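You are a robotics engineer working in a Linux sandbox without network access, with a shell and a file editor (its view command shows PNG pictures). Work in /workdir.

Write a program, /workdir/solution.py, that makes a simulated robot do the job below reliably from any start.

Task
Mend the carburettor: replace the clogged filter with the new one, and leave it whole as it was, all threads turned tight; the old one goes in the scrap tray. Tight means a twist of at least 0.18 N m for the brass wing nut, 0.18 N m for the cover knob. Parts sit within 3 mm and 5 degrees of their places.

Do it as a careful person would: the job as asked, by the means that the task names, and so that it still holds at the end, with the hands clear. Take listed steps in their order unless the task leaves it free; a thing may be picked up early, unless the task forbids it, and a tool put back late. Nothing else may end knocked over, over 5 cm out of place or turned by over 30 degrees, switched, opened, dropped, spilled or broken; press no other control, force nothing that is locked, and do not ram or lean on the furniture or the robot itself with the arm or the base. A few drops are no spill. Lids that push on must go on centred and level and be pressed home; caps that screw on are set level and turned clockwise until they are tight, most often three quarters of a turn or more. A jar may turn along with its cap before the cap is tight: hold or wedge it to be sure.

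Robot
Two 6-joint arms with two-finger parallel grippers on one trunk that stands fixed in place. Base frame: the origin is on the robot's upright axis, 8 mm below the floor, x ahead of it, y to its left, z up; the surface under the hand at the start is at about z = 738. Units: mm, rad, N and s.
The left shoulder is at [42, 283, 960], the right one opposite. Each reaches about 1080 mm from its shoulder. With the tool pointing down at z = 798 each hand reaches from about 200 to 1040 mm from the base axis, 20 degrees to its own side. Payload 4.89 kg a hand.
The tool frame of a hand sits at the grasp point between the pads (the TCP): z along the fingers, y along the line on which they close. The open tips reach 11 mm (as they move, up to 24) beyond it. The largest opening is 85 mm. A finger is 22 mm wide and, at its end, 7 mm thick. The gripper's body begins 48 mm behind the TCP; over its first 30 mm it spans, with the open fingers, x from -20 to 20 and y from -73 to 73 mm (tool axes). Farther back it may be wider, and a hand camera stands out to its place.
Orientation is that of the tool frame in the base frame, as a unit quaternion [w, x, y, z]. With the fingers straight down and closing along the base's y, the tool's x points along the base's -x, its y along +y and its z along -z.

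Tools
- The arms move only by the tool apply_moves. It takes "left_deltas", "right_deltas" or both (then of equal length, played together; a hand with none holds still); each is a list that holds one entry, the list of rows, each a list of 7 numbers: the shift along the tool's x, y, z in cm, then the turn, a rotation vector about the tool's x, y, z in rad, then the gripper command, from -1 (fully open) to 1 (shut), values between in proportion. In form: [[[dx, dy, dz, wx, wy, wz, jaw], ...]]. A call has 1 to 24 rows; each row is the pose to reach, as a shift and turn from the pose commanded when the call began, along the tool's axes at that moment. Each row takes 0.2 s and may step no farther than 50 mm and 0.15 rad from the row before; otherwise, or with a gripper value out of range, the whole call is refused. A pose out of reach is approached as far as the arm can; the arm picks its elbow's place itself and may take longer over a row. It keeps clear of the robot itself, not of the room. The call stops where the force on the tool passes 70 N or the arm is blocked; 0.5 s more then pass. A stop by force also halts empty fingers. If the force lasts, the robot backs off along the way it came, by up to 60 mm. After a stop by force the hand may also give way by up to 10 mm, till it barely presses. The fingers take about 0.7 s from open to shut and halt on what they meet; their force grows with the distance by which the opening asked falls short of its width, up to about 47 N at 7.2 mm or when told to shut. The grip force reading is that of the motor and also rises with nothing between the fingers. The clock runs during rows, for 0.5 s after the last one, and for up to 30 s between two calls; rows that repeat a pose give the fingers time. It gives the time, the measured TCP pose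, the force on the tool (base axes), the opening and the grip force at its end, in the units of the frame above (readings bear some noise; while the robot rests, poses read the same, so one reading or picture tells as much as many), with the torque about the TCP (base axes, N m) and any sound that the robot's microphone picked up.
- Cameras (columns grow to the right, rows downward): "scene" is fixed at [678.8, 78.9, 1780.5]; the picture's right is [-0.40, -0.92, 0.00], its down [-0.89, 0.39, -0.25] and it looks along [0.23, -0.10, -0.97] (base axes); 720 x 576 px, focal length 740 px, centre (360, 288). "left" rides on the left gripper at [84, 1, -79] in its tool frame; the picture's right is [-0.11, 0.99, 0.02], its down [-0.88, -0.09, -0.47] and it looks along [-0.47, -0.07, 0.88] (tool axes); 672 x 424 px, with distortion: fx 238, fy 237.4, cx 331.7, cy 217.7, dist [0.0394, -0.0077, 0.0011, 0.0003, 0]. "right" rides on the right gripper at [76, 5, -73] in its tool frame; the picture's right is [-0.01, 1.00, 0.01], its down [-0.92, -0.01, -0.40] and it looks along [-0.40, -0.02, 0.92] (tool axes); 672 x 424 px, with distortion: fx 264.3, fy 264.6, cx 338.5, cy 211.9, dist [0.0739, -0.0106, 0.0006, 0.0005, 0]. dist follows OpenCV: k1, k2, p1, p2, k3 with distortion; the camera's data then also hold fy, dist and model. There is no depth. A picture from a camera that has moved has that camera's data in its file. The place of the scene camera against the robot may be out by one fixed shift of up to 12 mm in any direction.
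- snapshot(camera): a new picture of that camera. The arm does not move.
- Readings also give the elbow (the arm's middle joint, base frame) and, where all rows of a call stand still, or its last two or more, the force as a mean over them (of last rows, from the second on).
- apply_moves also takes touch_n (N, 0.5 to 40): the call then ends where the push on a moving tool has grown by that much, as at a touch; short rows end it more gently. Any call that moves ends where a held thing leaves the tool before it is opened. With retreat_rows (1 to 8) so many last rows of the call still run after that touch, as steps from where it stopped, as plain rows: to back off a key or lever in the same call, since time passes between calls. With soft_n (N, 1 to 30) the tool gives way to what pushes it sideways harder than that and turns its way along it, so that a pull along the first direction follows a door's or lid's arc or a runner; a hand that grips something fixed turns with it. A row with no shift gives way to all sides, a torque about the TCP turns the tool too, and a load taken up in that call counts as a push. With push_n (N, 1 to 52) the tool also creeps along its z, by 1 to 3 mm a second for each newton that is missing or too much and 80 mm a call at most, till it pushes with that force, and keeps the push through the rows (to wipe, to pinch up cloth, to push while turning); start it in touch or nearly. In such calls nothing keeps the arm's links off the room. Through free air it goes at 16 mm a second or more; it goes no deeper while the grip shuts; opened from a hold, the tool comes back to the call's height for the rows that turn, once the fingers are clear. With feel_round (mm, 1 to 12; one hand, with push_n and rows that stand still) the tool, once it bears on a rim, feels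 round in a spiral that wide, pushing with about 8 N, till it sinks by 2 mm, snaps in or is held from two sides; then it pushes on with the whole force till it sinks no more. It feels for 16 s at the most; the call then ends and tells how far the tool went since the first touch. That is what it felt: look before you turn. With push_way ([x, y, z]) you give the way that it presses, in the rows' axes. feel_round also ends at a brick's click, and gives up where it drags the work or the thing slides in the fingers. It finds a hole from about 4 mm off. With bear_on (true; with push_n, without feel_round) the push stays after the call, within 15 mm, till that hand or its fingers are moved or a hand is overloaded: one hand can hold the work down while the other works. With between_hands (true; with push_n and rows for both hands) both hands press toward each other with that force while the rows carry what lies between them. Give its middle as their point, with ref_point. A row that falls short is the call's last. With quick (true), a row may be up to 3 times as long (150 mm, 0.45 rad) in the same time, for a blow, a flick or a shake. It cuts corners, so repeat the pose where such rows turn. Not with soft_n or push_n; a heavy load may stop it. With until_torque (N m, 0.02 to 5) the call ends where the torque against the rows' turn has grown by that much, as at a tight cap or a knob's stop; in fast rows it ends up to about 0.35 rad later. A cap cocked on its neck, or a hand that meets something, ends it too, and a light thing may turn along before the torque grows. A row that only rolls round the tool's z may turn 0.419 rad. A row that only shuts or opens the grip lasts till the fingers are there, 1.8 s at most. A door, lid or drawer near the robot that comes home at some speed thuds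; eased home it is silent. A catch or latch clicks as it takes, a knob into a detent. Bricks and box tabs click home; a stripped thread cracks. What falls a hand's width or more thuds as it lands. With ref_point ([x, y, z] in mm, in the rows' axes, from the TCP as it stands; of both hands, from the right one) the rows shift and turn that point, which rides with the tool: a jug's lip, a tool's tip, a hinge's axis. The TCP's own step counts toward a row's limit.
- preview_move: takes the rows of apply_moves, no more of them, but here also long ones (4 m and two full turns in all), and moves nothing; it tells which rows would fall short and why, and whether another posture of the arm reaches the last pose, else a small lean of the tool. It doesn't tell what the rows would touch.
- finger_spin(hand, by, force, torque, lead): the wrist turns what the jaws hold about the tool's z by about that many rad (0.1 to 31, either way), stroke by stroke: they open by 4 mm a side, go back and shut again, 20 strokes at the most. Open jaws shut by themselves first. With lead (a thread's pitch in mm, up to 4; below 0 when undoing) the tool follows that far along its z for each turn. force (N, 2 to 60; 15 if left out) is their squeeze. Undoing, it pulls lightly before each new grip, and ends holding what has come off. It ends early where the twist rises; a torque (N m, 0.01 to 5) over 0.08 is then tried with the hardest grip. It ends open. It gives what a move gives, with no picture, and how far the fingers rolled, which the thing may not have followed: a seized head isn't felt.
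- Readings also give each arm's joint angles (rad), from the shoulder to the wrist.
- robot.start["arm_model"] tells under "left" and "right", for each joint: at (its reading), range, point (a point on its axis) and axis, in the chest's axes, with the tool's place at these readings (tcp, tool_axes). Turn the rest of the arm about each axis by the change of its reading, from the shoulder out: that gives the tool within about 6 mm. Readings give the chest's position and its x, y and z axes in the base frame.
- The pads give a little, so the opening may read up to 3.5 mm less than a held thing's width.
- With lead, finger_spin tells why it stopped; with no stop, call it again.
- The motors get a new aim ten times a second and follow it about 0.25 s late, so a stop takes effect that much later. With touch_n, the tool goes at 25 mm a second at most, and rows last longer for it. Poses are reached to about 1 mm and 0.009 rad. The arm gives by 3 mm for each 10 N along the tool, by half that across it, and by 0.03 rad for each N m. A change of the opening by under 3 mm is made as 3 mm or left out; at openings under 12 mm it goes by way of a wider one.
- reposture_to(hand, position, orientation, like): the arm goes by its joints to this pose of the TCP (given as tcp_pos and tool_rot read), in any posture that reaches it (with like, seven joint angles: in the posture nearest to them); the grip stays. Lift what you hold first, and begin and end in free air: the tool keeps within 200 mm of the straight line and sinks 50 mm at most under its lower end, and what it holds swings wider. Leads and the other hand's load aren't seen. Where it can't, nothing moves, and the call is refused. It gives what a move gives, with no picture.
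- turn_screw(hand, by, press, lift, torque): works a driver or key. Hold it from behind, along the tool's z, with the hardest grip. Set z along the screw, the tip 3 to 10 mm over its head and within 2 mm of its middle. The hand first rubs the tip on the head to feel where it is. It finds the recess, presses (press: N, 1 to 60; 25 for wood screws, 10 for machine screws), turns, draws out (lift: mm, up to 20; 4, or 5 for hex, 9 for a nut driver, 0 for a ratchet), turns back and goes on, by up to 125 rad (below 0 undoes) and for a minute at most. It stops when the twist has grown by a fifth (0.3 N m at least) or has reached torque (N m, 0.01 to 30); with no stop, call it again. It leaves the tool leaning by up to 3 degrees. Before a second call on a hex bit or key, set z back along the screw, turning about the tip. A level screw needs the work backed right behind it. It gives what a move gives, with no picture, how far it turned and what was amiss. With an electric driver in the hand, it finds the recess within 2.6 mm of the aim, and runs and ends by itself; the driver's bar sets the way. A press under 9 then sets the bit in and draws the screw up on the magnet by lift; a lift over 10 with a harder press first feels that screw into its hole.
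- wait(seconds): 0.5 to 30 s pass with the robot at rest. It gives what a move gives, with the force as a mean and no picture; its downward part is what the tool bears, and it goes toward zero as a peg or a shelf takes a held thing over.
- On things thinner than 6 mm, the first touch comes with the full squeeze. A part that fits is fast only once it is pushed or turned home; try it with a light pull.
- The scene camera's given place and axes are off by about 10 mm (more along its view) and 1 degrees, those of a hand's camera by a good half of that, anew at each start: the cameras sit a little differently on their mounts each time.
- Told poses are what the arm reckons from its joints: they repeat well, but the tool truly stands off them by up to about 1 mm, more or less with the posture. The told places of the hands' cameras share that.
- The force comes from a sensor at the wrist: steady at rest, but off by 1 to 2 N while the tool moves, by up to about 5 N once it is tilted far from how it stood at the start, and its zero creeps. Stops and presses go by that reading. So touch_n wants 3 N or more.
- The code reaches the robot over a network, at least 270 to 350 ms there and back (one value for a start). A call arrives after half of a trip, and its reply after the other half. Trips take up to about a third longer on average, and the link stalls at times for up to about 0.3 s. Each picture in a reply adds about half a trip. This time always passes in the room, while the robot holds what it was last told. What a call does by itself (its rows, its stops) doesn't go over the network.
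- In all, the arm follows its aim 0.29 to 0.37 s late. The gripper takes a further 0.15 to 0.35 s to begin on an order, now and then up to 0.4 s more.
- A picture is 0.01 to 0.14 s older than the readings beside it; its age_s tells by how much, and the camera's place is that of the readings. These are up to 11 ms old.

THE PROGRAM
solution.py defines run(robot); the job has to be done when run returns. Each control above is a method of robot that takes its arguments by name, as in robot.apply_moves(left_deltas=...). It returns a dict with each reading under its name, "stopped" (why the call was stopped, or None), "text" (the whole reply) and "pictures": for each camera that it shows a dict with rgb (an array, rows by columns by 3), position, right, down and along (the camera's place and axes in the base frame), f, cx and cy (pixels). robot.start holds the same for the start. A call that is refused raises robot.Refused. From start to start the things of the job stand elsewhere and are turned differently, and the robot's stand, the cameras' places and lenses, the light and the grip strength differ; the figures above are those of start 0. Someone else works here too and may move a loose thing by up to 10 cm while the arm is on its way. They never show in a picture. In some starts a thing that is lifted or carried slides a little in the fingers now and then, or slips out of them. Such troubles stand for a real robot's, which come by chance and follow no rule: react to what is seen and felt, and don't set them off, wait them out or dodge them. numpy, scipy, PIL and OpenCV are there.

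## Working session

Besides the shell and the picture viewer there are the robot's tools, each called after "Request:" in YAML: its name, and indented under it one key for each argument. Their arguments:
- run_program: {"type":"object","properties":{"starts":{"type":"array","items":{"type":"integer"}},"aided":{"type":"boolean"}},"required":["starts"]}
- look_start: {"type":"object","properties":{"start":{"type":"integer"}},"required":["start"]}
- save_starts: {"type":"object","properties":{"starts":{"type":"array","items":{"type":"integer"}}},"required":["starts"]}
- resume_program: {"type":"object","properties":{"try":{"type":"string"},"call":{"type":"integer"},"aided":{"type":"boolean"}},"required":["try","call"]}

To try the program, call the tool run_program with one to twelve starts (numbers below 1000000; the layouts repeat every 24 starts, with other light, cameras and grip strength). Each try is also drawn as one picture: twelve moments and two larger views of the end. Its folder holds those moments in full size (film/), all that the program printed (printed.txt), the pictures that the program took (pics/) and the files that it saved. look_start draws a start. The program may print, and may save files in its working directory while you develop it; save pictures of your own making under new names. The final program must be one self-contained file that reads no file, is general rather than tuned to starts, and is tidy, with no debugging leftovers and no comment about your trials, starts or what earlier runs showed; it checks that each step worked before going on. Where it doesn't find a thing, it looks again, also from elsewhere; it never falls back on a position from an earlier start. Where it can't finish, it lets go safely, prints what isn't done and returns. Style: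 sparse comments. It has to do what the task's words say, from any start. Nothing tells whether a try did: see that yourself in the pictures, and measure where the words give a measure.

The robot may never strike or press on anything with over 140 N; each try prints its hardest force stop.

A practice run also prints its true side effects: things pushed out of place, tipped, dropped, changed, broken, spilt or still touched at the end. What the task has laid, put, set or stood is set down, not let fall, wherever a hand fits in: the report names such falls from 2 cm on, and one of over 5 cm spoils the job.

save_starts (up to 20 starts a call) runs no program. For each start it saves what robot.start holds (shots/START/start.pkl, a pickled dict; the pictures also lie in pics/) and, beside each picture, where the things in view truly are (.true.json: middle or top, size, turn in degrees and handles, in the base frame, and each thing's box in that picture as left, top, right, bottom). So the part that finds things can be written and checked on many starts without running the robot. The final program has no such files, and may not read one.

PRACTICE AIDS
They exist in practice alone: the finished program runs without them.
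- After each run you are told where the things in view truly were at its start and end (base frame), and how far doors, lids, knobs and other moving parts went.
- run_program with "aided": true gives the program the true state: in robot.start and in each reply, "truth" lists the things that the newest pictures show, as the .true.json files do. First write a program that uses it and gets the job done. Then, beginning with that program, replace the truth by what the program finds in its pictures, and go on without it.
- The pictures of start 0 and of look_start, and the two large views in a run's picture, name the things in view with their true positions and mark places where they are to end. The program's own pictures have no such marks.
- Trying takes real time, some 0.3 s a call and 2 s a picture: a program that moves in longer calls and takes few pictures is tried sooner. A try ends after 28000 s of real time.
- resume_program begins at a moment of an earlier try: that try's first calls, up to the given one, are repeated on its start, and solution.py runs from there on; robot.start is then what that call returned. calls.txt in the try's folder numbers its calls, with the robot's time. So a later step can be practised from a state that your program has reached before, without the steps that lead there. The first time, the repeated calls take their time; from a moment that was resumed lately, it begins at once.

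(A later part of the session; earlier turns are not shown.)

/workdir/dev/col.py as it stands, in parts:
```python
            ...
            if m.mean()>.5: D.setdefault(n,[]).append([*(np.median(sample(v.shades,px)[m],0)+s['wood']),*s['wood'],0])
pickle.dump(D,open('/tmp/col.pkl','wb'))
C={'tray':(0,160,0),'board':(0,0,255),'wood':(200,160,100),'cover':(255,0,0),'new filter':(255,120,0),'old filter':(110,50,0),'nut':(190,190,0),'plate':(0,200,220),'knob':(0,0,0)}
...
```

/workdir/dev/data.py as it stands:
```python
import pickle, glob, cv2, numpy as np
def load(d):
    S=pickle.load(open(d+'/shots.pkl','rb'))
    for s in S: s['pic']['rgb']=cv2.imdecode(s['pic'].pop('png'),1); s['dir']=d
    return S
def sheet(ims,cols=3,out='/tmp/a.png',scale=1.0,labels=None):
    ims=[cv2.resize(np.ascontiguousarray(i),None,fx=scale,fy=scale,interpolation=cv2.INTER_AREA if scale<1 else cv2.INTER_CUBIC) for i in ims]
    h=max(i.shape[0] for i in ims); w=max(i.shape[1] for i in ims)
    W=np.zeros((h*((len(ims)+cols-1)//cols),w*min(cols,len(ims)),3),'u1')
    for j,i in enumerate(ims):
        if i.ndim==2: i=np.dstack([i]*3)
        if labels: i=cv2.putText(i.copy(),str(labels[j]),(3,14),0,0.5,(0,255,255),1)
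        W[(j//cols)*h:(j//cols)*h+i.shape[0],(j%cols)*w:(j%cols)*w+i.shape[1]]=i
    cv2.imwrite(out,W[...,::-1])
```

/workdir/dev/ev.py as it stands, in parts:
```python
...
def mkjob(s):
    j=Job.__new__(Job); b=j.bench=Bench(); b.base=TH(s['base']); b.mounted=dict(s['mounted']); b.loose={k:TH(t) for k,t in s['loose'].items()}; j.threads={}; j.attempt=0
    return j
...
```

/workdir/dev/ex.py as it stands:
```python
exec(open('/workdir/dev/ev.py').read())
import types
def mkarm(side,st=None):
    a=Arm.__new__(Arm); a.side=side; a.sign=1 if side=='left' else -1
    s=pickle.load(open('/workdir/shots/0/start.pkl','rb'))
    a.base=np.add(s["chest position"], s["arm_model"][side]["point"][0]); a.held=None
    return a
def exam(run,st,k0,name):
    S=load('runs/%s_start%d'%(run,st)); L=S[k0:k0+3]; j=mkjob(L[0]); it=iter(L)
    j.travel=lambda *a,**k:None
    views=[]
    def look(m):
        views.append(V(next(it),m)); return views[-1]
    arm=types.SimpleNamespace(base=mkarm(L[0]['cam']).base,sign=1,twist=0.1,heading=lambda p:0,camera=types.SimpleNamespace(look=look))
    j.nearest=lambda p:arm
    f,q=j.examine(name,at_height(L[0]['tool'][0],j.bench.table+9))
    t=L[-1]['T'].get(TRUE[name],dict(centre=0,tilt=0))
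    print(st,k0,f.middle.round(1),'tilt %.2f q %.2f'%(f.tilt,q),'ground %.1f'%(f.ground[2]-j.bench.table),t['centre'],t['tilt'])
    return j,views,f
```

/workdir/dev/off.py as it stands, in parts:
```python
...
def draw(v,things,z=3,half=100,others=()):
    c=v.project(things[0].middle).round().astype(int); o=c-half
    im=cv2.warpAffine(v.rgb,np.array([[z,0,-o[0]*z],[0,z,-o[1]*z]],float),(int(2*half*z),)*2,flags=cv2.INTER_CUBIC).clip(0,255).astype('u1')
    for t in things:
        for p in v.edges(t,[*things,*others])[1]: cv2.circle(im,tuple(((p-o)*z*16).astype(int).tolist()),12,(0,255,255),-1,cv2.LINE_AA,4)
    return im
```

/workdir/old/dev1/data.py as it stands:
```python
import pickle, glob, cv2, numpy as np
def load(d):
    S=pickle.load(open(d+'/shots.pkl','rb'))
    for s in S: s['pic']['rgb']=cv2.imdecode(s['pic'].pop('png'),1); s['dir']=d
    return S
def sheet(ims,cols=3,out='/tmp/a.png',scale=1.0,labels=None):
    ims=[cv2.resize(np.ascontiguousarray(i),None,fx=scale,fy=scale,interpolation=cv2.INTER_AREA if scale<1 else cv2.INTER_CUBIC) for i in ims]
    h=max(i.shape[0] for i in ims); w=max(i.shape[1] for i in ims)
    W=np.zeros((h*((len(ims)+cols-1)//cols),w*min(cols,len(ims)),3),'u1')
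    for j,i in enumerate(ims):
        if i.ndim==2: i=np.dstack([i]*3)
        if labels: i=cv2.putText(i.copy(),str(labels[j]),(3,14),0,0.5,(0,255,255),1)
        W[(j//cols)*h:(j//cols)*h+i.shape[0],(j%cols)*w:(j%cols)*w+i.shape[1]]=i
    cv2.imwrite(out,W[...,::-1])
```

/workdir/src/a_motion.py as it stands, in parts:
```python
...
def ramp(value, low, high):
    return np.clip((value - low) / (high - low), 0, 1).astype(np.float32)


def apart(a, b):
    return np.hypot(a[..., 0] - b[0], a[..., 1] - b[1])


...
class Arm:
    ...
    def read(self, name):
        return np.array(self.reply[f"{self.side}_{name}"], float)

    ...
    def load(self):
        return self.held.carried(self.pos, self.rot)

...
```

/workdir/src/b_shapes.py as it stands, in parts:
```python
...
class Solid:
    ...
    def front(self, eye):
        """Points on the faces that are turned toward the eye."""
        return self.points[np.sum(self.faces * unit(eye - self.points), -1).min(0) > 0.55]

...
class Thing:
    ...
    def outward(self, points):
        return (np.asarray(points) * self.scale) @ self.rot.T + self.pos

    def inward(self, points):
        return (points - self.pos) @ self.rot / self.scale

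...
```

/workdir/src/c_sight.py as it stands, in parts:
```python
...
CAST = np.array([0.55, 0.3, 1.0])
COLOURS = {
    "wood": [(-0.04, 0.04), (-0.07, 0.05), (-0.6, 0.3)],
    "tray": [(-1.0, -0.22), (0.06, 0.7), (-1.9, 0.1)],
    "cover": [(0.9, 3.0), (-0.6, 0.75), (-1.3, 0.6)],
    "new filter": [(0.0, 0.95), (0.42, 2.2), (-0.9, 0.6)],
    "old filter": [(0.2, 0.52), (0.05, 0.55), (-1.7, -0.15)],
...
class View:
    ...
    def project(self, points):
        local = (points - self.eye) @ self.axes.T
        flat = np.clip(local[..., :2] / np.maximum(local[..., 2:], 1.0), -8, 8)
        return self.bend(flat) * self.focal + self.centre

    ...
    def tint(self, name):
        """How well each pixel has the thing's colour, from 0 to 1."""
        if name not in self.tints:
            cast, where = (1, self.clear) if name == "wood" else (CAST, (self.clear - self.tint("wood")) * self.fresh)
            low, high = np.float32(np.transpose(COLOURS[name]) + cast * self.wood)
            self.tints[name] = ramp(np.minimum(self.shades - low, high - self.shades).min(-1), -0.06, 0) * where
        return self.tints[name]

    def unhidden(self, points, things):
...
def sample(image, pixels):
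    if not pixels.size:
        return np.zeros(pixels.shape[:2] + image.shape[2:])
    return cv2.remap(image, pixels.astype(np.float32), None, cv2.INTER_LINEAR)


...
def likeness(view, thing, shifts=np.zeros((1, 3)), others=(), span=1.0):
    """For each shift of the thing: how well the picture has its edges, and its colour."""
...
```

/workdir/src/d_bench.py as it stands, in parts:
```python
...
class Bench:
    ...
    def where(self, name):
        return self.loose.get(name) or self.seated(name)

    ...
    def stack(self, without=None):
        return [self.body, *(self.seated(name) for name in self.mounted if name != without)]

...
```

Request:
run_program:
  starts: [246,253,254,255,256,257,258,259,260,261]
  aided: true

```text
start 246: the program ran to its end; ended at 1666 s after 702 calls; force stops 0; side effects: none; picture: runs/036_start246/film.png
truly, at the start (base frame, mm): mower carburettor middle [830.0, 99.0, 789.0], turned -37.0 degrees; new filter middle [969.0, 361.0, 755.0], turned 139.0 degrees; air filter cover middle [830.0, 99.0, 807.0], turned -37.0 degrees; cover knob middle [830.0, 99.0, 853.0], turned -37.0 degrees; scrap tray top [965.0, -89.0, 727.0], turned -57.0 degrees
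truly, at the end (base frame, mm): mower carburettor middle [830.0, 99.0, 789.0], turned -37.0 degrees; air filter cover middle [830.0, 99.0, 807.0], turned -37.0 degrees; cover knob middle [830.0, 99.0, 853.0], turned 32.0 degrees; clogged filter middle [964.0, -86.0, 750.0], turned -50.0 degrees; scrap tray top [965.0, -89.0, 727.0], turned -57.0 degrees
Trouble: the knob slipped out of the fingers
Trouble: the nut slipped out of the fingers
Trouble: the nut slipped out of the fingers
The filter is changed, both threads are tight, and the old filter is in the scrap tray.

start 253: the program ran to its end; ended at 1611 s after 679 calls; force stops 0; side effects: none; picture: runs/036_start253/film.png
truly, at the start (base frame, mm): mower carburettor middle [823.0, 156.0, 807.0], turned -128.0 degrees; new filter middle [788.0, 380.0, 769.0], turned 123.0 degrees; air filter cover middle [823.0, 156.0, 827.0], turned -128.0 degrees; cover knob middle [823.0, 156.0, 877.0], turned -128.0 degrees; scrap tray top [860.0, -85.0, 740.0], turned -114.0 degrees
truly, at the end (base frame, mm): mower carburettor middle [823.0, 156.0, 807.0], turned -128.0 degrees; air filter cover middle [824.0, 156.0, 827.0], turned -128.0 degrees; cover knob middle [823.0, 156.0, 877.0], turned 39.0 degrees; clogged filter middle [864.0, -83.0, 765.0], turned -143.0 degrees; scrap tray top [860.0, -85.0, 740.0], turned -114.0 degrees
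Trouble: the nut slipped out of the fingers
Trouble: no hand gets at the nut
Trouble: the nut slipped out of the fingers
Trouble: the left hand fell short
Trouble: the nut slipped out of the fingers
The filter is changed, both threads are tight, and the old filter is in the scrap tray.

start 254: the program ran to its end; ended at 1207 s after 554 calls; force stops 0; side effects: none; picture: runs/036_start254/film.png
truly, at the start (base frame, mm): mower carburettor middle [864.0, 186.0, 797.0], turned -65.0 degrees; new filter middle [908.0, 422.0, 760.0], turned -126.0 degrees; air filter cover middle [864.0, 186.0, 817.0], turned -65.0 degrees; cover knob middle [864.0, 186.0, 867.0], turned -65.0 degrees; scrap tray top [1001.0, -55.0, 729.0], turned -89.0 degrees
truly, at the end (base frame, mm): mower carburettor middle [864.0, 186.0, 797.0], turned -65.0 degrees; air filter cover middle [863.0, 186.0, 817.0], turned -65.0 degrees; cover knob middle [864.0, 186.0, 867.0], turned -40.0 degrees; clogged filter middle [983.0, -79.0, 755.0], turned -82.0 degrees; scrap tray top [1001.0, -55.0, 729.0], turned -89.0 degrees
Trouble: the nut slipped out of the fingers
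Trouble: the nut slipped out of the fingers
The filter is changed, both threads are tight, and the old filter is in the scrap tray.

start 255: the program ran to its end; ended at 1542 s after 613 calls; force stops 0; side effects: none; picture: runs/036_start255/film.png
truly, at the start (base frame, mm): mower carburettor middle [756.0, -43.0, 807.0], turned -88.0 degrees; new filter middle [848.0, 254.0, 769.0], turned 45.0 degrees; air filter cover middle [756.0, -43.0, 828.0], turned -88.0 degrees; cover knob middle [756.0, -43.0, 880.0], turned -88.0 degrees; scrap tray top [844.0, -298.0, 737.0], turned -62.0 degrees; scrap tray middle [844.0, -298.0, 747.0], turned -62.0 degrees
truly, at the end (base frame, mm): mower carburettor middle [757.0, -41.0, 807.0], turned -87.0 degrees; new filter middle [757.0, -41.0, 812.0], turned 16.0 degrees; filter end plate middle [758.0, -42.0, 842.0], turned -88.0 degrees; air filter cover middle [596.0, -110.0, 776.0], turned -89.0 degrees; brass wing nut middle [779.0, 152.0, 741.0], turned 76.0 degrees; cover knob middle [598.0, 33.0, 743.0], turned -18.0 degrees; clogged filter middle [845.0, -305.0, 764.0], turned -108.0 degrees; scrap tray top [844.0, -298.0, 737.0], turned -62.0 degrees
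Trouble: the nut slipped out of the fingers
Trouble: the new filter slipped out of the fingers
Trouble: the nut slipped out of the fingers
Trouble: no hand gets at the nut
Trouble: the fingers did not get round the nut
Trouble: the fingers did not get round the nut
Trouble: the fingers did not get round the nut
Trouble: the fingers did not get round the nut
Trouble: the fingers did not get round the nut
Trouble: the fingers did not get round the nut
Trouble: the fingers did not get round the nut
Trouble: the fingers did not get round the nut
Trouble: the fingers did not get round the nut
Trouble: the fingers did not get round the nut
Not done: put back nut
Not done: put back cover
Not done: put back knob

start 256: the program ran to its end; ended at 3607 s after 1068 calls; force stops 0; side effects: none; picture: runs/036_start256/film.png
truly, at the start (base frame, mm): mower carburettor middle [828.0, 96.0, 794.0], turned -79.0 degrees; new filter middle [954.0, 346.0, 758.0], turned 131.0 degrees; air filter cover middle [828.0, 96.0, 813.0], turned -79.0 degrees; cover knob middle [828.0, 96.0, 863.0], turned -84.0 degrees; scrap tray top [977.0, -141.0, 728.0], turned -74.0 degrees
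truly, at the end (base frame, mm): mower carburettor middle [828.0, 96.0, 794.0], turned -79.0 degrees; new filter middle [828.0, 97.0, 798.0], turned 117.0 degrees; filter end plate middle [828.0, 96.0, 827.0], turned -78.0 degrees; air filter cover middle [661.0, 147.0, 763.0], turned -78.0 degrees; brass wing nut middle [827.0, 76.0, 839.0], turned 52.0 degrees; cover knob middle [682.0, 0.0, 732.0], turned -35.0 degrees; clogged filter middle [979.0, -138.0, 753.0], turned -95.0 degrees; scrap tray top [977.0, -141.0, 728.0], turned -74.0 degrees
Trouble: the nut slipped out of the fingers
Trouble: no hand gets at the nut
Trouble: the plate is not where it was
Trouble: the nut slipped out of the fingers
Trouble: the nut is not to be found
Trouble: the nut is not to be found
Trouble: the nut is not to be found
Trouble: the nut is not to be found
Trouble: the nut is not to be found
Trouble: the nut is not to be found
Trouble: the nut is not to be found
Trouble: the nut is not to be found
Trouble: the nut is not to be found
Trouble: the nut is not to be found
Trouble: the nut is not to be found
Not done: put back nut
Not done: put back cover
Not done: put back knob

start 257: the program ran to its end; ended at 1273 s after 560 calls; force stops 0; side effects: none; picture: runs/036_start257/film.png
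truly, at the start (base frame, mm): mower carburettor middle [909.0, 231.0, 791.0], turned -53.0 degrees; new filter middle [790.0, 398.0, 749.0], turned -140.0 degrees; air filter cover middle [909.0, 231.0, 809.0], turned -53.0 degrees; cover knob middle [909.0, 231.0, 855.0], turned -53.0 degrees; scrap tray top [1016.0, -29.0, 729.0], turned -110.0 degrees
truly, at the end (base frame, mm): mower carburettor middle [914.0, 232.0, 791.0], turned -56.0 degrees; air filter cover middle [914.0, 232.0, 809.0], turned -56.0 degrees; cover knob middle [914.0, 232.0, 855.0], turned 39.0 degrees; clogged filter middle [989.0, -44.0, 752.0], turned -68.0 degrees; scrap tray top [1016.0, -29.0, 729.0], turned -110.0 degrees
Trouble: the nut slipped out of the fingers
Trouble: the nut slipped out of the fingers
The filter is changed, both threads are tight, and the old filter is in the scrap tray.

start 258: the program ran to its end; ended at 2471 s after 790 calls; force stops 0; side effects: none; picture: runs/036_start258/film.png
truly, at the start (base frame, mm): mower carburettor middle [871.0, 108.0, 793.0], turned -70.0 degrees; new filter middle [984.0, 360.0, 758.0], turned 101.0 degrees; air filter cover middle [871.0, 108.0, 813.0], turned -70.0 degrees; cover knob middle [871.0, 108.0, 862.0], turned -150.0 degrees; scrap tray top [1031.0, -115.0, 727.0], turned -136.0 degrees
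truly, at the end (base frame, mm): mower carburettor middle [872.0, 108.0, 793.0], turned -70.0 degrees; new filter middle [984.0, 360.0, 758.0], turned 101.0 degrees; filter end plate middle [871.0, 108.0, 826.0], turned -59.0 degrees; air filter cover middle [696.0, 123.0, 763.0], turned -72.0 degrees; brass wing nut middle [862.0, 91.0, 838.0], turned 79.0 degrees; cover knob middle [710.0, 17.0, 733.0], turned 157.0 degrees; clogged filter middle [871.0, 108.0, 798.0], turned -59.0 degrees; scrap tray top [1031.0, -115.0, 727.0], turned -136.0 degrees
Trouble: the nut slipped out of the fingers
Trouble: the nut is not to be found
Trouble: the nut is not to be found
Trouble: the nut is not to be found
Trouble: the nut is not to be found
Trouble: the nut is not to be found
Trouble: the nut is not to be found
Trouble: the nut is not to be found
Trouble: the nut is not to be found
Trouble: the nut is not to be found
Trouble: the nut is not to be found
Trouble: the nut is not to be found
Not done: take off nut
Not done: take off plate
Not done: scrap old filter
Not done: put back new filter
Not done: put back plate
Not done: put back nut
Not done: put back cover
Not done: put back knob

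start 259: the program ran to its end; ended at 1099 s after 523 calls; force stops 0; side effects: none; picture: runs/036_start259/film.png
truly, at the start (base frame, mm): mower carburettor middle [815.0, -95.0, 790.0], turned -72.0 degrees; new filter middle [873.0, 117.0, 755.0], turned 168.0 degrees; air filter cover middle [815.0, -95.0, 810.0], turned -72.0 degrees; cover knob middle [815.0, -95.0, 858.0], turned -72.0 degrees; scrap tray top [859.0, -389.0, 725.0], turned -110.0 degrees; scrap tray middle [859.0, -389.0, 735.0], turned -110.0 degrees
truly, at the end (base frame, mm): mower carburettor middle [814.0, -95.0, 790.0], turned -73.0 degrees; new filter middle [814.0, -96.0, 795.0], turned 156.0 degrees; filter end plate middle [814.0, -95.0, 823.0], turned -71.0 degrees; air filter cover middle [815.0, -95.0, 810.0], turned -72.0 degrees; brass wing nut middle [814.0, -95.0, 835.0], turned -142.0 degrees; cover knob middle [814.0, -95.0, 858.0], turned 128.0 degrees; clogged filter middle [867.0, -396.0, 749.0], turned -93.0 degrees; scrap tray top [859.0, -389.0, 725.0], turned -110.0 degrees
Trouble: the nut slipped out of the fingers
Trouble: the nut slipped out of the fingers
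The filter is changed, both threads are tight, and the old filter is in the scrap tray.

start 260: the program ran to its end; ended at 1278 s after 582 calls; force stops 0; side effects: none; picture: runs/036_start260/film.png
truly, at the start (base frame, mm): mower carburettor middle [861.0, -9.0, 792.0], turned -110.0 degrees; new filter middle [879.0, 200.0, 755.0], turned -42.0 degrees; air filter cover middle [861.0, -9.0, 812.0], turned -110.0 degrees; cover knob middle [861.0, -9.0, 864.0], turned -132.0 degrees; scrap tray top [910.0, -268.0, 725.0], turned -127.0 degrees
truly, at the end (base frame, mm): mower carburettor middle [861.0, -9.0, 792.0], turned -110.0 degrees; new filter middle [860.0, -9.0, 797.0], turned -55.0 degrees; filter end plate middle [860.0, -9.0, 826.0], turned -110.0 degrees; air filter cover middle [861.0, -9.0, 812.0], turned -110.0 degrees; brass wing nut middle [861.0, -9.0, 838.0], turned -100.0 degrees; cover knob middle [861.0, -9.0, 862.0], turned 21.0 degrees; clogged filter middle [906.0, -273.0, 750.0], turned -128.0 degrees; scrap tray top [910.0, -268.0, 725.0], turned -127.0 degrees
Trouble: the nut slipped out of the fingers
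Trouble: the nut slipped out of the fingers
The filter is changed, both threads are tight, and the old filter is in the scrap tray.

start 261: the program ran to its end; ended at 1932 s after 853 calls; force stops 0; side effects: none; picture: runs/036_start261/film.png
truly, at the start (base frame, mm): mower carburettor middle [865.0, 68.0, 806.0], turned -111.0 degrees; new filter middle [842.0, 363.0, 766.0], turned 164.0 degrees; air filter cover middle [865.0, 68.0, 826.0], turned -111.0 degrees; cover knob middle [865.0, 68.0, 876.0], turned -111.0 degrees; scrap tray top [893.0, -168.0, 738.0], turned -105.0 degrees; scrap tray middle [893.0, -168.0, 749.0], turned -105.0 degrees
truly, at the end (base frame, mm): mower carburettor middle [865.0, 68.0, 806.0], turned -111.0 degrees; new filter middle [864.0, 68.0, 810.0], turned 144.0 degrees; filter end plate middle [865.0, 69.0, 840.0], turned -111.0 degrees; air filter cover middle [655.0, 39.0, 775.0], turned -120.0 degrees; brass wing nut middle [865.0, 68.0, 852.0], turned -102.0 degrees; cover knob middle [701.0, 138.0, 743.0], turned -104.0 degrees; clogged filter middle [894.0, -161.0, 763.0], turned -126.0 degrees
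Trouble: the cover is not where it was
Trouble: the cover is not where it was
Trouble: the nut slipped out of the fingers
Trouble: no hand gets at the nut
Trouble: the fingers did not close on the nut
Trouble: the nut slipped out of the fingers
Trouble: the fingers did not close on the nut
Trouble: the fingers did not close on the nut
Trouble: the fingers did not close on the nut
Trouble: the fingers did not close on the nut
Trouble: the fingers did not close on the nut
Trouble: no hand gets at the nut
Trouble: the cover is not where it was
Trouble: the cover has shifted in the fingers
Trouble: the cover is not where it was
Trouble: the cover has shifted in the fingers
Trouble: the cover is not where it was
Trouble: the cover has shifted in the fingers
Trouble: the cover is not where it was
Trouble: the cover has shifted in the fingers
Trouble: the cover is not where it was
Trouble: the cover has shifted in the fingers
Trouble: the cover is not where it was
Trouble: the cover has shifted in the fingers
Trouble: the cover is not where it was
Not done: put back cover
Not done: put back knob
```

```bash
cd /workdir && cat dev/off.py; grep -n "= match.*cover\|refine.*cover\|= examine(cover" runs/036_start261/log.txt | cut -c1-190 | awk 'NR<14 || /match|examine/' | head -40; grep -n "fit" runs/036_start261/log.txt | cut -c1-220
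```

```text
import sys; sys.path.insert(0,'/workdir/dev')
from data import *
import time
for f in ('a_motion','b_shapes','c_sight','d_bench','e_job'): exec(open(f'/workdir/src/{f}.py').read())
np.set_printoptions(suppress=True,precision=2,linewidth=200)
TRUE = {"old filter": "clogged filter", "new filter": "new filter", "plate": "filter end plate", "nut": "brass wing nut", "cover": "air filter cover", "knob": "cover knob","base": "mower carburettor", "tray": "scrap tray"}
SEAT = {"old filter": 51.85, "new filter": 51.85, "plate": 103.6, "nut": 111.8, "cover": 51.85, "knob": 135.0}
def toolof(st,h): return np.array(st[h+'_tcp_pos']),Rotation.from_quat(np.roll(st[h+'_tool_rot'],-1)).as_matrix()
def startview(pic,st,h):
    v=View(pic)
    if h!='scene': v.mask_fingers(*toolof(st,h),st[h+'_finger_gap'],6)
    p=v.project(lattice(200,[730],10)[None]*[1,2,1]+[850,0,0]); v.wood=np.median(sample(v.shades,p)[sample(v.clear,p)>0],0)
    return v
def V(s,margin=1.5):
    v=View(s['pic'],s['fix'],s['wood']); s['tool'] and v.mask_fingers(*s['tool'],s['state'][s['cam']+'_finger_gap'],margin); return v
def TH(d): return Thing(d['name'],d['pos'],d['rot'],d['scale'])
def tru(s,name):
    t=[x for x in s['truth'] if x['name']==TRUE[name] and 'centre' in x]
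    t=t[0] if t else s['T'].get(TRUE[name])
    return t and Thing(name,at_height(t['centre'],t['foot_top_z'][0]),spin(UP*np.radians(t['yaw'])),s['base']['scale'])
def load2(d):
    S=load(d); runs=sorted(glob.glob('runs/02[01]_*'))
    if d not in runs: return S
    W={s['cam']:startview(s['pic'],s['state'],s['cam']).wood for s in S[:3]}
    Y=pickle.load(open('/workdir/dev/caly.pkl','rb'))[1][2*runs.index(d):][:2]
    cams=[[s['cam'] for s in S if s['tag']==t][0] for t in ('cal','cal2')]
    for s in S:
        s['wood']=W[s['cam']]
        if 'fix' in s:
            y,foot,st=Y[cams.index(s['cam'])]; s['fix']=y[:9]; s['dz']=foot[2]-s['base']['pos'][2]; s['s0']=s['base']['scale']
            s['base']=dict(s['base'],pos=at_height(s['base']['pos'],foot[2]),scale=st)
    return S
def draw(v,things,z=3,half=100,others=()):
    c=v.project(things[0].middle).round().astype(int); o=c-half
    im=cv2.warpAffine(v.rgb,np.array([[z,0,-o[0]*z],[0,z,-o[1]*z]],float),(int(2*half*z),)*2,flags=cv2.INTER_CUBIC).clip(0,255).astype('u1')
    for t in things:
        for p in v.edges(t,[*things,*others])[1]: cv2.circle(im,tuple(((p-o)*z*16).astype(int).tolist()),12,(0,255,255),-1,cv2.LINE_AA,4)
    return im
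190:= match((v30) <cover [864.8  67.9 785.3] tilt 0.00 yaw 0.00>) (<cover [864.9  68.1 785.2] tilt 0.00 yaw -0.00> 0.00)
204:= match((v31 v32 v33) <cover [864.9  67.9 785.3] tilt 0.00 yaw 0.00>) (<cover [864.8  68.  785.3] tilt 0.00 yaw 0.00> 0.59)
206:  refine (<cover [864.8  68.  785.3] tilt 0.00 yaw 0.00> 0.60)
207:  refine (<cover [876.5  65.2 785.8] tilt 0.24 yaw 2.88> 0.21)
208:  refine (<cover [866.1  76.5 784.8] tilt 0.17 yaw -1.57> 0.12)
209:  refine (<cover [870.3  70.4 804.7] tilt 0.23 yaw -1.05> 0.00)
210:  refine (<cover [871.   75.  784.3] tilt 0.18 yaw -2.36> 0.22)
211:  refine (<cover [854.9 110.8 818.7] tilt 1.61 yaw 1.82> 0.09)
212:  refine (<cover [820.6  69.9 795.3] tilt 1.56 yaw -0.26> 0.01)
213:  refine (<cover [907.3  59.2 818. ] tilt 1.69 yaw -0.25> 0.06)
214:  refine (<cover [890.4  29.8 780.3] tilt 1.56 yaw 1.85> 0.00)
215:  refine (<cover [827.2  54.  807. ] tilt 2.15 yaw -2.88> 0.06)
216:  refine (<cover [865.3 106.4 823.4] tilt 2.23 yaw 1.57> 0.19)
234:= examine(cover [864.77  67.93 826.28]) (<cover [864.8  68.  785.3] tilt 0.00 yaw 0.00> 0.60)
242:= match((v34) <cover [864.6  68.1 785.3] tilt 0.00 yaw 0.00>) (<cover [864.7  68.3 785.1] tilt 0.00 yaw -0.00> 0.00)
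248:= match((v35) <cover [865.1  68.  785.3] tilt 0.00 yaw 0.00>) (<cover [864.9  68.1 785. ] tilt 0.00 yaw -0.00> 0.00)
272:= match((v36) <cover [653.9  38.9 734.5] tilt 0.00 yaw -0.12>) (<cover [654.   39.8 733.9] tilt 0.01 yaw -0.12> 0.00)
320:= examine(cover [653.92  38.88 775.49]) (<cover [653.8  39.4 734.6] tilt 0.00 yaw -0.00> 0.74)
2514:= match((v136) <cover [653.7  39.4 734.6] tilt 0.00 yaw -0.00>) (<cover [653.9  39.8 734. ] tilt 0.01 yaw -0.00> 0.00)
2562:= examine(cover [653.74  39.38 775.51]) (<cover [653.7  39.3 734.6] tilt 0.00 yaw 0.00> 0.77)
2573:= match((v140) <cover [653.7  39.3 734.6] tilt 0.00 yaw 0.00>) (<cover [653.8  39.7 734.1] tilt 0.01 yaw -0.00> 0.00)
2578:= match((v141) <cover [653.7  39.3 734.6] tilt 0.00 yaw 0.00>) (<cover [653.4  39.6 733.8] tilt 0.00 yaw -0.00> 0.00)
2610:= match((v143) <cover [654.7  38.6 734.5] tilt 0.00 yaw 0.00>) (<cover [654.7  39.  734. ] tilt 0.01 yaw 0.00> 0.00)
2658:= examine(cover [654.68  38.57 775.43]) (<cover [654.7  38.6 734.6] tilt 0.00 yaw -0.00> 0.76)
2669:= match((v147) <cover [654.6  38.6 734.6] tilt 0.00 yaw -0.00>) (<cover [654.7  38.8 734.1] tilt 0.01 yaw -0.00> 0.00)
2674:= match((v148) <cover [654.6  38.6 734.6] tilt 0.00 yaw -0.00>) (<cover [654.2  38.6 733.8] tilt 0.00 yaw -0.00> 0.00)
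2707:= match((v150) <cover [654.3  38.1 734.5] tilt 0.00 yaw 0.00>) (<cover [654.3  38.7 733.8] tilt 0.01 yaw 0.00> 0.00)
2755:= examine(cover [654.29  38.13 775.42]) (<cover [654.3  38.5 734.6] tilt 0.00 yaw 0.00> 0.67)
2766:= match((v154) <cover [654.3  38.6 734.6] tilt 0.00 yaw 0.00>) (<cover [654.5  39.  734. ] tilt 0.01 yaw -0.00> 0.00)
2771:= match((v155) <cover [654.3  38.6 734.6] tilt 0.00 yaw 0.00>) (<cover [654.2  38.8 733.8] tilt 0.00 yaw -0.00> 0.00)
2802:= match((v157) <cover [654.7  38.5 734.5] tilt 0.00 yaw 0.00>) (<cover [654.9  38.6 733.8] tilt 0.01 yaw 0.00> 0.00)
2850:= examine(cover [654.69  38.46 775.44]) (<cover [654.6  38.5 734.5] tilt 0.00 yaw -0.00> 0.76)
2861:= match((v161) <cover [654.5  38.5 734.5] tilt 0.00 yaw -0.00>) (<cover [654.8  38.9 733.9] tilt 0.01 yaw -0.00> 0.00)
2866:= match((v162) <cover [654.5  38.5 734.5] tilt 0.00 yaw -0.00>) (<cover [654.4  38.8 733.8] tilt 0.00 yaw -0.00> 0.00)
2900:= match((v164) <cover [654.9  38.8 734.4] tilt 0.00 yaw -0.00>) (<cover [655.   38.9 733.8] tilt 0.01 yaw -0.00> 0.00)
2948:= examine(cover [654.91  38.79 775.38]) (<cover [655.   38.3 734.4] tilt 0.00 yaw 0.00> 0.73)
2959:= match((v168) <cover [654.9  38.3 734.4] tilt 0.00 yaw 0.00>) (<cover [655.   38.8 733.9] tilt 0.01 yaw -0.00> 0.00)
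2964:= match((v169) <cover [654.9  38.3 734.4] tilt 0.00 yaw 0.00>) (<cover [654.7  38.6 733.8] tilt 0.00 yaw -0.00> 0.00)
2994:= match((v171) <cover [654.1  38.8 734.5] tilt 0.00 yaw 0.00>) (<cover [654.2  39.2 733.8] tilt 0.01 yaw 0.00> 0.00)
3042:= examine(cover [654.13  38.8  775.43]) (<cover [653.6  38.9 734.6] tilt 0.00 yaw 0.00> 0.73)
38:  fit [-4.62 -3.74  5.37  0.01  0.01  0.    0.38 -0.11  0.   10.49  5.28 -5.35  0.01  0.05  0.    0.  ] [0.26] [0.25 0.29 0.3  0.22 0.24 0.27 0.23]
39:  fit [-3.09 -2.04  8.81  0.    0.02  0.01  0.34 -0.1   0.    9.91  5.   -3.4  -0.01  0.03  1.2   0.  ] [0.45 0.89] [0.62 0.69 0.74 0.63 0.66 0.65 0.71]
40:  fit [-3.13 -1.39  9.76 -0.    0.02  0.01  0.32 -0.38 -0.    9.78  5.01 -3.65 -0.01 -0.42  1.2   0.16] [0.76 0.88 0.94] [0.83 0.89 0.93 0.8  0.85 0.86 0.84]
48:  fit [-3.16 -1.2   9.71 -0.    0.01  0.01  0.34 -0.23 -0.    9.74  5.02  0.   -0.01 -0.33  1.2   0.16] [0.75 0.88 0.94] [0.83 0.9  0.93 0.79 0.85 0.85 0.85]
77:  fit [ -2.55   1.29 -15.83   0.     0.    -0.     0.26   0.06  -0.01  -0.89  -0.55   0.     0.     0.     0.     0.  ] [0.22] [0.19 0.31 0.18 0.14 0.21 0.4  0.13]
78:  fit [ -2.33   2.72 -12.97  -0.01   0.     0.    -0.03  -0.18  -0.01  -1.16  -0.69   0.     0.     0.     1.2    0.  ] [0.4  0.86] [0.61 0.65 0.64 0.57 0.56 0.7  0.68]
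79:  fit [ -2.35   2.54 -13.2   -0.01   0.     0.    -0.02  -0.33  -0.01  -1.03  -0.68   0.     0.     0.     1.2    0.16] [0.66 0.85 0.89] [0.8  0.8  0.82 0.75 0.75 0.87 0.82]
```

```bash
cd /workdir && cat > /tmp/t.py <<'EOF'
exec(open('/workdir/dev/ex.py').read())
S=load('runs/036_start261')
ims=[];labs=[]
for k in (30,31,32,34,36,142):
    s=S[k]; v=V(s); t=TH(s['held']) if s['held'] else mkjob(s).bench.where('cover')
    inside=t.outward(np.vstack([so.front(t.inward(v.eye)) for so in t.solids])); inside=inside[v.unhidden(inside,[t])]
    sh=sample(v.shades,v.project(inside)[None])[0]-CAST*v.wood
    print(k,s['cam'],v.wood,np.percentile(sh,[10,50,90],axis=0).T.round(2).tolist(), likeness(v,t)[:,0])
    ims.append(draw(v,[t],z=1.0,half=190)); labs.append(str(k))
sheet(ims,3,labels=labs)
EOF
python /tmp/t.py
```

```text
30 left [0.24 0.29 5.22] [[1.02, 1.39, 1.54], [0.66, 1.59, 1.79], [-0.1, 0.09, 0.16]] [0.58 0.04]
31 left [0.24 0.29 5.22] [[0.64, 1.26, 1.4], [0.25, 1.07, 1.54], [-0.22, 0.01, 0.09]] [0.55 0.11]
32 left [0.24 0.29 5.22] [[0.33, 0.98, 1.37], [0.1, 0.54, 1.43], [-0.17, 0.08, 0.18]] [0.52 0.27]
34 left [0.24 0.29 5.22] [[1.02, 1.4, 1.55], [0.68, 1.52, 1.7], [-0.18, -0.0, 0.08]] [0.57 0.04]
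36 left [0.24 0.29 5.22] [[1.08, 1.37, 1.5], [0.78, 1.65, 1.91], [-0.01, 0.19, 0.22]] [0.59 0.02]
142 left [0.24 0.29 5.22] [[1.24, 1.42, 1.55], [1.01, 1.56, 1.66], [-0.13, -0.06, 0.05]] [0.54 0.02]
```

View /tmp/a.png

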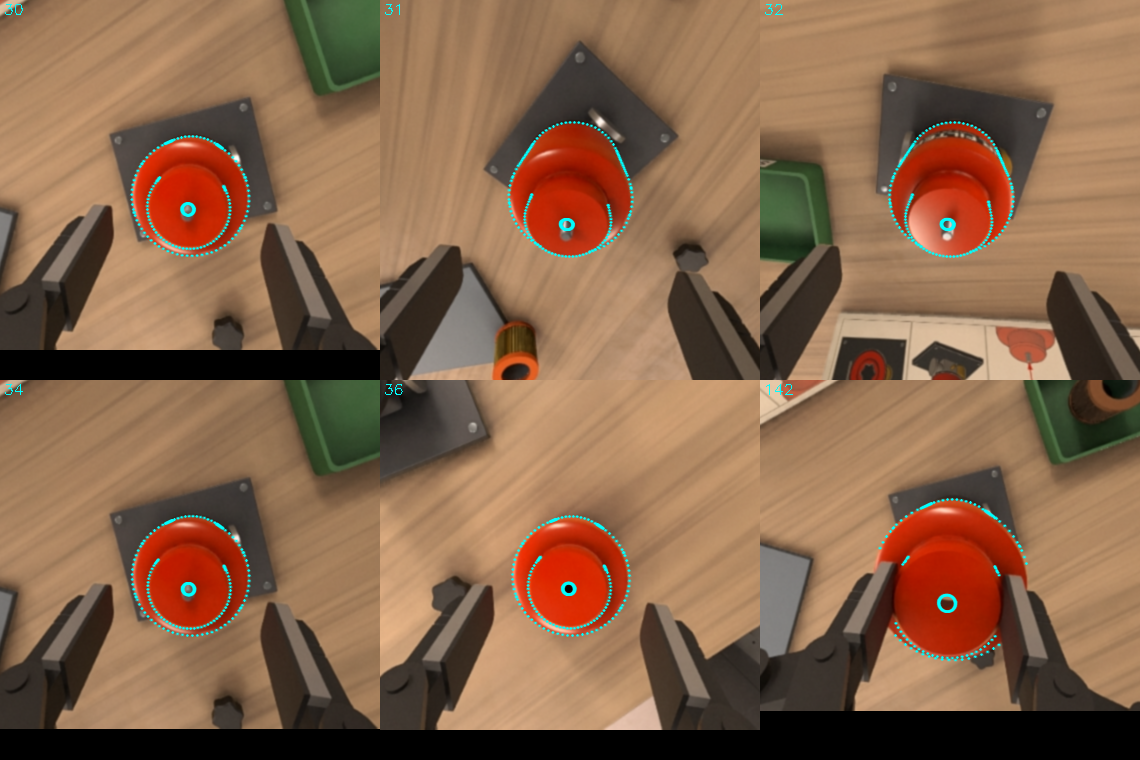

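```bash
cd /workdir && cat > dev/col2.py <<'EOF'
exec(open('/workdir/dev/ex.py').read())
out=collections.defaultdict(list)
for d in [x[:-10] for x in sorted(glob.glob('runs/0[23][0-9]_*/shots.pkl'))]:
    if int(d[5:8])<23: continue
    S=load(d); done=collections.Counter()
    for k,s in enumerate(S):
        if not s.get('stack') or not s.get('truth') or 'wood' not in s: continue
        top=s['stack'][-1]
        if top.startswith('inspect'): kind,name='held',s['held']['name']
        elif top.startswith('locate'):
            name=top[top.index(' ')+1:-1]; kind='mounted' if name in s['mounted'] else 'loose'
        else: continue
        if done[name,kind]>=2: continue
        tt=[x for x in s['truth'] if x['name']==TRUE[name] and 'tilt' in x]
        if not tt or tt[0]['tilt']>3: continue
        t=tru(s,name); b=mkjob(s).bench
        if apart(t.pos,s['tool'][0])>40: continue
        done[name,kind]+=1; v=V(s)
        for t,oth in [(t,[b.body])]+([(b.base,b.stack())] if kind=='mounted' and name=='plate' else []):
            inside=t.outward(np.vstack([so.front(t.inward(v.eye)) for so in t.solids])); inside=inside[::len(inside)//150|1]; inside=inside[v.unhidden(inside,[t,*oth])]
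            if len(inside)<8: continue
            px=v.project(inside)[None]
            out[t.name].append((d[5:],k,kind,s['cam'],sample(v.shades,px)[0]-CAST*v.wood,sample(v.tint('wood'),px)[0],v.wood))
pickle.dump(dict(out),open('/tmp/col.pkl','wb'))
EOF
time python dev/col2.py; cat > dev/col3.py <<'EOF'
exec(open('/workdir/dev/ex.py').read())
out=pickle.load(open('/tmp/col.pkl','rb'))
for n,L in out.items():
    low,high=np.transpose(COLOURS[n])
    sh=np.array([np.mean(ramp(np.minimum(x[4]-low,high-x[4]).min(-1),-0.06,0)*(1-x[5])) for x in L]); med=np.array([np.median(x[4],0) for x in L])
    print(n,len(L),len({x[0].split('start')[1] for x in L}),'share pct',np.percentile(sh,[0,1,5,50]).round(2),COLOURS[n]); print('   medians 0,1,50,99,100',np.percentile(med,[0,1,50,99,100],axis=0).T.round(2).tolist())
    for i in np.argsort(sh)[:4]: print('     ',L[i][:4],sh[i].round(2),med[i],'wood',L[i][5].mean().round(2))
EOF
python dev/col3.py
```

```text
knob 453 94 share pct [0.52 0.81 0.9  0.97] [(-0.2, 0.05), (-0.2, 0.06), (-1.9, -0.3)]
   medians 0,1,50,99,100 [[-0.12, -0.11, -0.06, 0.02, 0.04], [-0.19, -0.16, -0.04, 0.07, 0.09], [-1.68, -1.39, -0.81, -0.33, -0.29]]
      ('026_start62', 29, 'loose', 'left') 0.52 [-0.04  0.09 -0.91] wood 0.0
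      ('033_start227', 134, 'held', 'left') 0.66 [-0.08 -0.03 -0.29] wood 0.0
      ('033_start227', 24, 'mounted', 'left') 0.69 [-0.08 -0.03 -0.3 ] wood 0.01
      ('026_start62', 94, 'loose', 'left') 0.79 [-0.05  0.07 -0.94] wood 0.0
cover 488 86 share pct [0.03 0.06 0.4  0.94] [(0.9, 3.0), (-0.6, 0.75), (-1.3, 0.6)]
   medians 0,1,50,99,100 [[1.05, 1.09, 1.34, 1.67, 1.73], [-0.46, -0.43, 0.14, 1.54, 1.61], [-0.49, -0.45, -0.12, 0.19, 0.32]]
      ('036_start261', 149, 'held', 'left') 0.03 [ 1.42  1.55 -0.06] wood 0.0
      ('036_start261', 142, 'held', 'left') 0.04 [ 1.42  1.56 -0.06] wood 0.0
      ('036_start261', 136, 'loose', 'left') 0.04 [1.37 1.58 0.14] wood 0.0
      ('036_start261', 34, 'mounted', 'left') 0.05 [1.4  1.53 0.  ] wood 0.0
nut 408 80 share pct [0.28 0.39 0.53 0.87] [(0.0, 0.36), (0.38, 1.7), (-1.1, 0.6)]
   medians 0,1,50,99,100 [[-0.08, -0.01, 0.18, 0.34, 0.43], [0.18, 0.29, 0.72, 1.29, 1.46], [-1.23, -1.05, -0.42, 0.12, 0.27]]
      ('035_start247', 47, 'loose', 'left') 0.28 [ 0.43  0.81 -0.63] wood 0.0
      ('032_start209', 34, 'mounted', 'left') 0.33 [-0.07  0.24  0.05] wood 0.03
      ('026_start56', 34, 'mounted', 'left') 0.37 [ 0.14  0.29 -0.34] wood 0.24
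      ('026_start54', 35, 'mounted', 'left') 0.37 [-0.01  0.19 -0.32] wood 0.0
plate 405 77 share pct [0.55 0.66 0.85 0.98] [(-0.2, 0.04), (-0.2, 0.05), (-0.5, 0.8)]
   medians 0,1,50,99,100 [[-0.17, -0.17, -0.08, -0.01, 0.01], [-0.18, -0.16, -0.06, 0.05, 0.07], [-0.51, -0.39, 0.14, 0.56, 0.58]]
      ('028_start98', 83, 'loose', 'left') 0.55 [-0.05  0.05 -0.51] wood 0.0
      ('027_start91', 94, 'held', 'right') 0.61 [-0.1  -0.04 -0.5 ] wood 0.0
      ('028_start98', 84, 'held', 'left') 0.65 [-0.06  0.05 -0.39] wood 0.02
      ('026_start62', 44, 'loose', 'left') 0.66 [-0.07  0.07 -0.07] wood 0.01
base 170 77 share pct [0.84 0.86 0.89 0.92] [(-0.25, 0.05), (-0.3, 0.06), (-1.9, -0.2)]
   medians 0,1,50,99,100 [[-0.14, -0.13, -0.08, 0.0, 0.01], [-0.18, -0.18, -0.06, 0.03, 0.05], [-1.34, -1.2, -0.9, -0.64, -0.59]]
      ('035_start235', 48, 'mounted', 'right') 0.84 [-0.13 -0.01 -0.84] wood 0.01
      ('034_start233', 49, 'mounted', 'left') 0.86 [-0.09 -0.02 -0.76] wood 0.0
      ('035_start235', 47, 'mounted', 'right') 0.86 [-0.12 -0.01 -0.75] wood 0.01
      ('033_start227', 40, 'mounted', 'left') 0.86 [-0.1  -0.05 -0.59] wood 0.0
old filter 250 77 share pct [0.84 0.88 0.92 0.98] [(0.2, 0.52), (0.05, 0.55), (-1.7, -0.15)]
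   medians 0,1,50,99,100 [[0.2, 0.23, 0.31, 0.42, 0.42], [0.14, 0.17, 0.32, 0.48, 0.51], [-1.02, -0.93, -0.62, -0.35, -0.31]]
      ('035_start235', 54, 'mounted', 'right') 0.84 [ 0.2   0.41 -0.72] wood 0.02
      ('032_start209', 52, 'loose', 'left') 0.85 [ 0.27  0.28 -0.58] wood 0.01
      ('029_start112', 50, 'mounted', 'right') 0.88 [ 0.35  0.28 -0.86] wood 0.04
      ('026_start51', 51, 'mounted', 'right') 0.88 [ 0.3   0.21 -0.55] wood 0.0
new filter 370 74 share pct [0.46 0.59 0.81 0.99] [(0.0, 0.95), (0.42, 2.2), (-0.9, 0.6)]
   medians 0,1,50,99,100 [[0.53, 0.55, 0.69, 0.83, 0.83], [0.38, 0.4, 0.77, 1.32, 1.35], [-0.44, -0.32, 0.01, 0.35, 0.42]]
      ('027_start77', 93, 'held', 'left') 0.46 [ 0.8   0.38 -0.16] wood 0.0
      ('027_start91', 85, 'held', 'right') 0.47 [ 0.75  0.39 -0.42] wood 0.0
      ('027_start77', 94, 'held', 'left') 0.52 [ 0.8   0.39 -0.17] wood 0.0
      ('027_start77', 84, 'loose', 'left') 0.56 [ 0.8   0.39 -0.05] wood 0.0
real	2m21.064s
user	2m15.444s
sys	0m3.070s
```

```bash
cd /workdir && cat > /tmp/t.py <<'EOF'
exec(open('/workdir/dev/ex.py').read())
out=pickle.load(open('/tmp/col.pkl','rb'))
def per(n):
    D=collections.defaultdict(list)
    for x in out[n]: D[int(x[0].split('start')[1]),x[3]].append(x[4])
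    return {k:np.vstack(v) for k,v in D.items()}
C,F,N=per('cover'),per('new filter'),per('nut')
rows=sorted(C,key=lambda k:-np.median(C[k][:,1]))
for k in rows[:12]+rows[-4:]:
    print(k,'cover',np.median(C[k],0),'filter',k in F and np.median(F[k],0),k in F and np.percentile(F[k],90,axis=0),'nut',k in N and np.median(N[k],0))
print('filter p90 r/g',np.percentile([np.percentile(v[:,0],90) for v in F.values()],[0,50,90,100]))
print('cover p25 r/g',np.percentile([np.percentile(v[:,0],25) for v in C.values()],[0,10,50,100]))
EOF
python /tmp/t.py; ls shots | wc -l; ls shots | tr '\n' ' '
```

```text
(261, 'left') cover [1.39 1.56 0.04] filter [0.72 0.93 0.21] [0.74 0.99 0.32] nut [ 0.24  0.89 -0.31]
(230, 'left') cover [ 1.4   0.92 -0.01] filter [0.69 0.77 0.25] [0.7  0.8  0.36] nut [ 0.18  0.87 -0.32]
(215, 'left') cover [ 1.34  0.84 -0.22] filter [ 0.79  0.74 -0.18] [ 0.81  0.81 -0.05] nut [ 0.3   0.94 -0.47]
(100, 'left') cover [ 1.39  0.81 -0.21] filter [ 0.62  1.02 -0.16] [ 0.64  1.1  -0.01] nut [ 0.15  0.96 -0.49]
(98, 'left') cover [ 1.26  0.72 -0.07] filter [0.78 0.84 0.13] [0.79 0.91 0.23] nut [ 0.14  0.68 -0.27]
(241, 'left') cover [ 1.29  0.7  -0.02] filter [0.62 1.3  0.18] [0.64 1.42 0.32] nut [ 0.14  0.89 -0.33]
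(254, 'left') cover [ 1.2   0.69 -0.22] filter [ 0.71  0.88 -0.07] [0.73 0.94 0.01] nut [ 0.26  0.81 -0.61]
(10, 'left') cover [ 1.39  0.63 -0.09] filter [0.73 1.03 0.14] [0.75 1.11 0.33] nut [ 0.22  0.94 -0.37]
(99, 'right') cover [ 1.34  0.63 -0.04] filter [0.67 1.29 0.02] [0.71 1.38 0.17] nut [ 0.15  0.86 -0.21]
(113, 'left') cover [ 1.22  0.59 -0.16] filter [0.65 0.84 0.06] [0.67 0.9  0.22] nut [ 0.16  0.71 -0.45]
(251, 'left') cover [ 1.18  0.5  -0.05] filter [0.59 1.2  0.  ] [0.61 1.27 0.21] nut [ 0.16  0.85 -0.65]
(216, 'left') cover [ 1.27  0.46 -0.22] filter [ 0.67  0.85 -0.05] [0.68 0.9  0.07] nut [ 0.19  0.74 -0.7 ]
(61, 'left') cover [ 1.37 -0.32 -0.19] filter [0.81 0.65 0.11] [0.82 0.69 0.2 ] nut [ 0.2   0.82 -0.36]
(250, 'left') cover [ 1.36 -0.32  0.  ] filter [0.64 0.6  0.13] [0.66 0.64 0.33] nut [ 0.17  0.66 -0.38]
(234, 'left') cover [ 1.69 -0.38 -0.01] filter [0.79 0.55 0.06] [0.81 0.6  0.14] nut [ 0.25  0.78 -0.57]
(67, 'right') cover [ 1.51 -0.44 -0.05] filter [0.83 0.58 0.05] [0.85 0.62 0.2 ] nut [ 0.19  0.67 -0.36]
filter p90 r/g [0.57 0.7  0.81 0.85]
cover p25 r/g [1.   1.12 1.24 1.58]
52
0 1 10 11 12 13 14 15 16 17 18 19 2 20 200 201 202 203 204 205 206 207 208 209 21 210 211 22 23 24 25 26 27 28 29 3 30 31 32 33 34 35 36 37 38 39 4 5 6 7 8 9 
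```

Request:
save_starts:
  starts: [5000,5001,5002,5003,5004,5005,5006,5007,5008,5009,5010,5011,5012,5013,5014,5015,5016,5017,5018,5019]

```text
shots/5000: start.pkl, pics/000_scene.true.json, pics/000_right.true.json, pics/000_left.true.json
shots/5001: start.pkl, pics/000_scene.true.json, pics/000_right.true.json, pics/000_left.true.json
shots/5002: start.pkl, pics/000_scene.true.json, pics/000_right.true.json, pics/000_left.true.json
shots/5003: start.pkl, pics/000_scene.true.json, pics/000_right.true.json, pics/000_left.true.json
shots/5004: start.pkl, pics/000_scene.true.json, pics/000_right.true.json, pics/000_left.true.json
shots/5005: start.pkl, pics/000_scene.true.json, pics/000_right.true.json, pics/000_left.true.json
shots/5006: start.pkl, pics/000_scene.true.json, pics/000_right.true.json, pics/000_left.true.json
shots/5007: start.pkl, pics/000_scene.true.json, pics/000_right.true.json, pics/000_left.true.json
shots/5008: start.pkl, pics/000_scene.true.json, pics/000_right.true.json, pics/000_left.true.json
shots/5009: start.pkl, pics/000_scene.true.json, pics/000_right.true.json, pics/000_left.true.json
shots/5010: start.pkl, pics/000_scene.true.json, pics/000_right.true.json, pics/000_left.true.json
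shots/5011: start.pkl, pics/000_scene.true.json, pics/000_right.true.json, pics/000_left.true.json
shots/5012: start.pkl, pics/000_scene.true.json, pics/000_right.true.json, pics/000_left.true.json
shots/5013: start.pkl, pics/000_scene.true.json, pics/000_right.true.json, pics/000_left.true.json
shots/5014: start.pkl, pics/000_scene.true.json, pics/000_right.true.json, pics/000_left.true.json
shots/5015: start.pkl, pics/000_scene.true.json, pics/000_right.true.json, pics/000_left.true.json
shots/5016: start.pkl, pics/000_scene.true.json, pics/000_right.true.json, pics/000_left.true.json
shots/5017: start.pkl, pics/000_scene.true.json, pics/000_right.true.json, pics/000_left.true.json
shots/5018: start.pkl, pics/000_scene.true.json, pics/000_right.true.json, pics/000_left.true.json
shots/5019: start.pkl, pics/000_scene.true.json, pics/000_right.true.json, pics/000_left.true.json
```

Request:
save_starts:
  starts: [5020,5021,5022,5023,5024,5025,5026,5027,5028,5029,5030,5031,5032,5033,5034,5035,5036,5037,5038,5039]

```text
shots/5020: start.pkl, pics/000_scene.true.json, pics/000_right.true.json, pics/000_left.true.json
shots/5021: start.pkl, pics/000_scene.true.json, pics/000_right.true.json, pics/000_left.true.json
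shots/5022: start.pkl, pics/000_scene.true.json, pics/000_right.true.json, pics/000_left.true.json
shots/5023: start.pkl, pics/000_scene.true.json, pics/000_right.true.json, pics/000_left.true.json
shots/5024: start.pkl, pics/000_scene.true.json, pics/000_right.true.json, pics/000_left.true.json
shots/5025: start.pkl, pics/000_scene.true.json, pics/000_right.true.json, pics/000_left.true.json
shots/5026: start.pkl, pics/000_scene.true.json, pics/000_right.true.json, pics/000_left.true.json
shots/5027: start.pkl, pics/000_scene.true.json, pics/000_right.true.json, pics/000_left.true.json
shots/5028: start.pkl, pics/000_scene.true.json, pics/000_right.true.json, pics/000_left.true.json
shots/5029: start.pkl, pics/000_scene.true.json, pics/000_right.true.json, pics/000_left.true.json
shots/5030: start.pkl, pics/000_scene.true.json, pics/000_right.true.json, pics/000_left.true.json
shots/5031: start.pkl, pics/000_scene.true.json, pics/000_right.true.json, pics/000_left.true.json
shots/5032: start.pkl, pics/000_scene.true.json, pics/000_right.true.json, pics/000_left.true.json
shots/5033: start.pkl, pics/000_scene.true.json, pics/000_right.true.json, pics/000_left.true.json
shots/5034: start.pkl, pics/000_scene.true.json, pics/000_right.true.json, pics/000_left.true.json
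shots/5035: start.pkl, pics/000_scene.true.json, pics/000_right.true.json, pics/000_left.true.json
shots/5036: start.pkl, pics/000_scene.true.json, pics/000_right.true.json, pics/000_left.true.json
shots/5037: start.pkl, pics/000_scene.true.json, pics/000_right.true.json, pics/000_left.true.json
shots/5038: start.pkl, pics/000_scene.true.json, pics/000_right.true.json, pics/000_left.true.json
shots/5039: start.pkl, pics/000_scene.true.json, pics/000_right.true.json, pics/000_left.true.json
```

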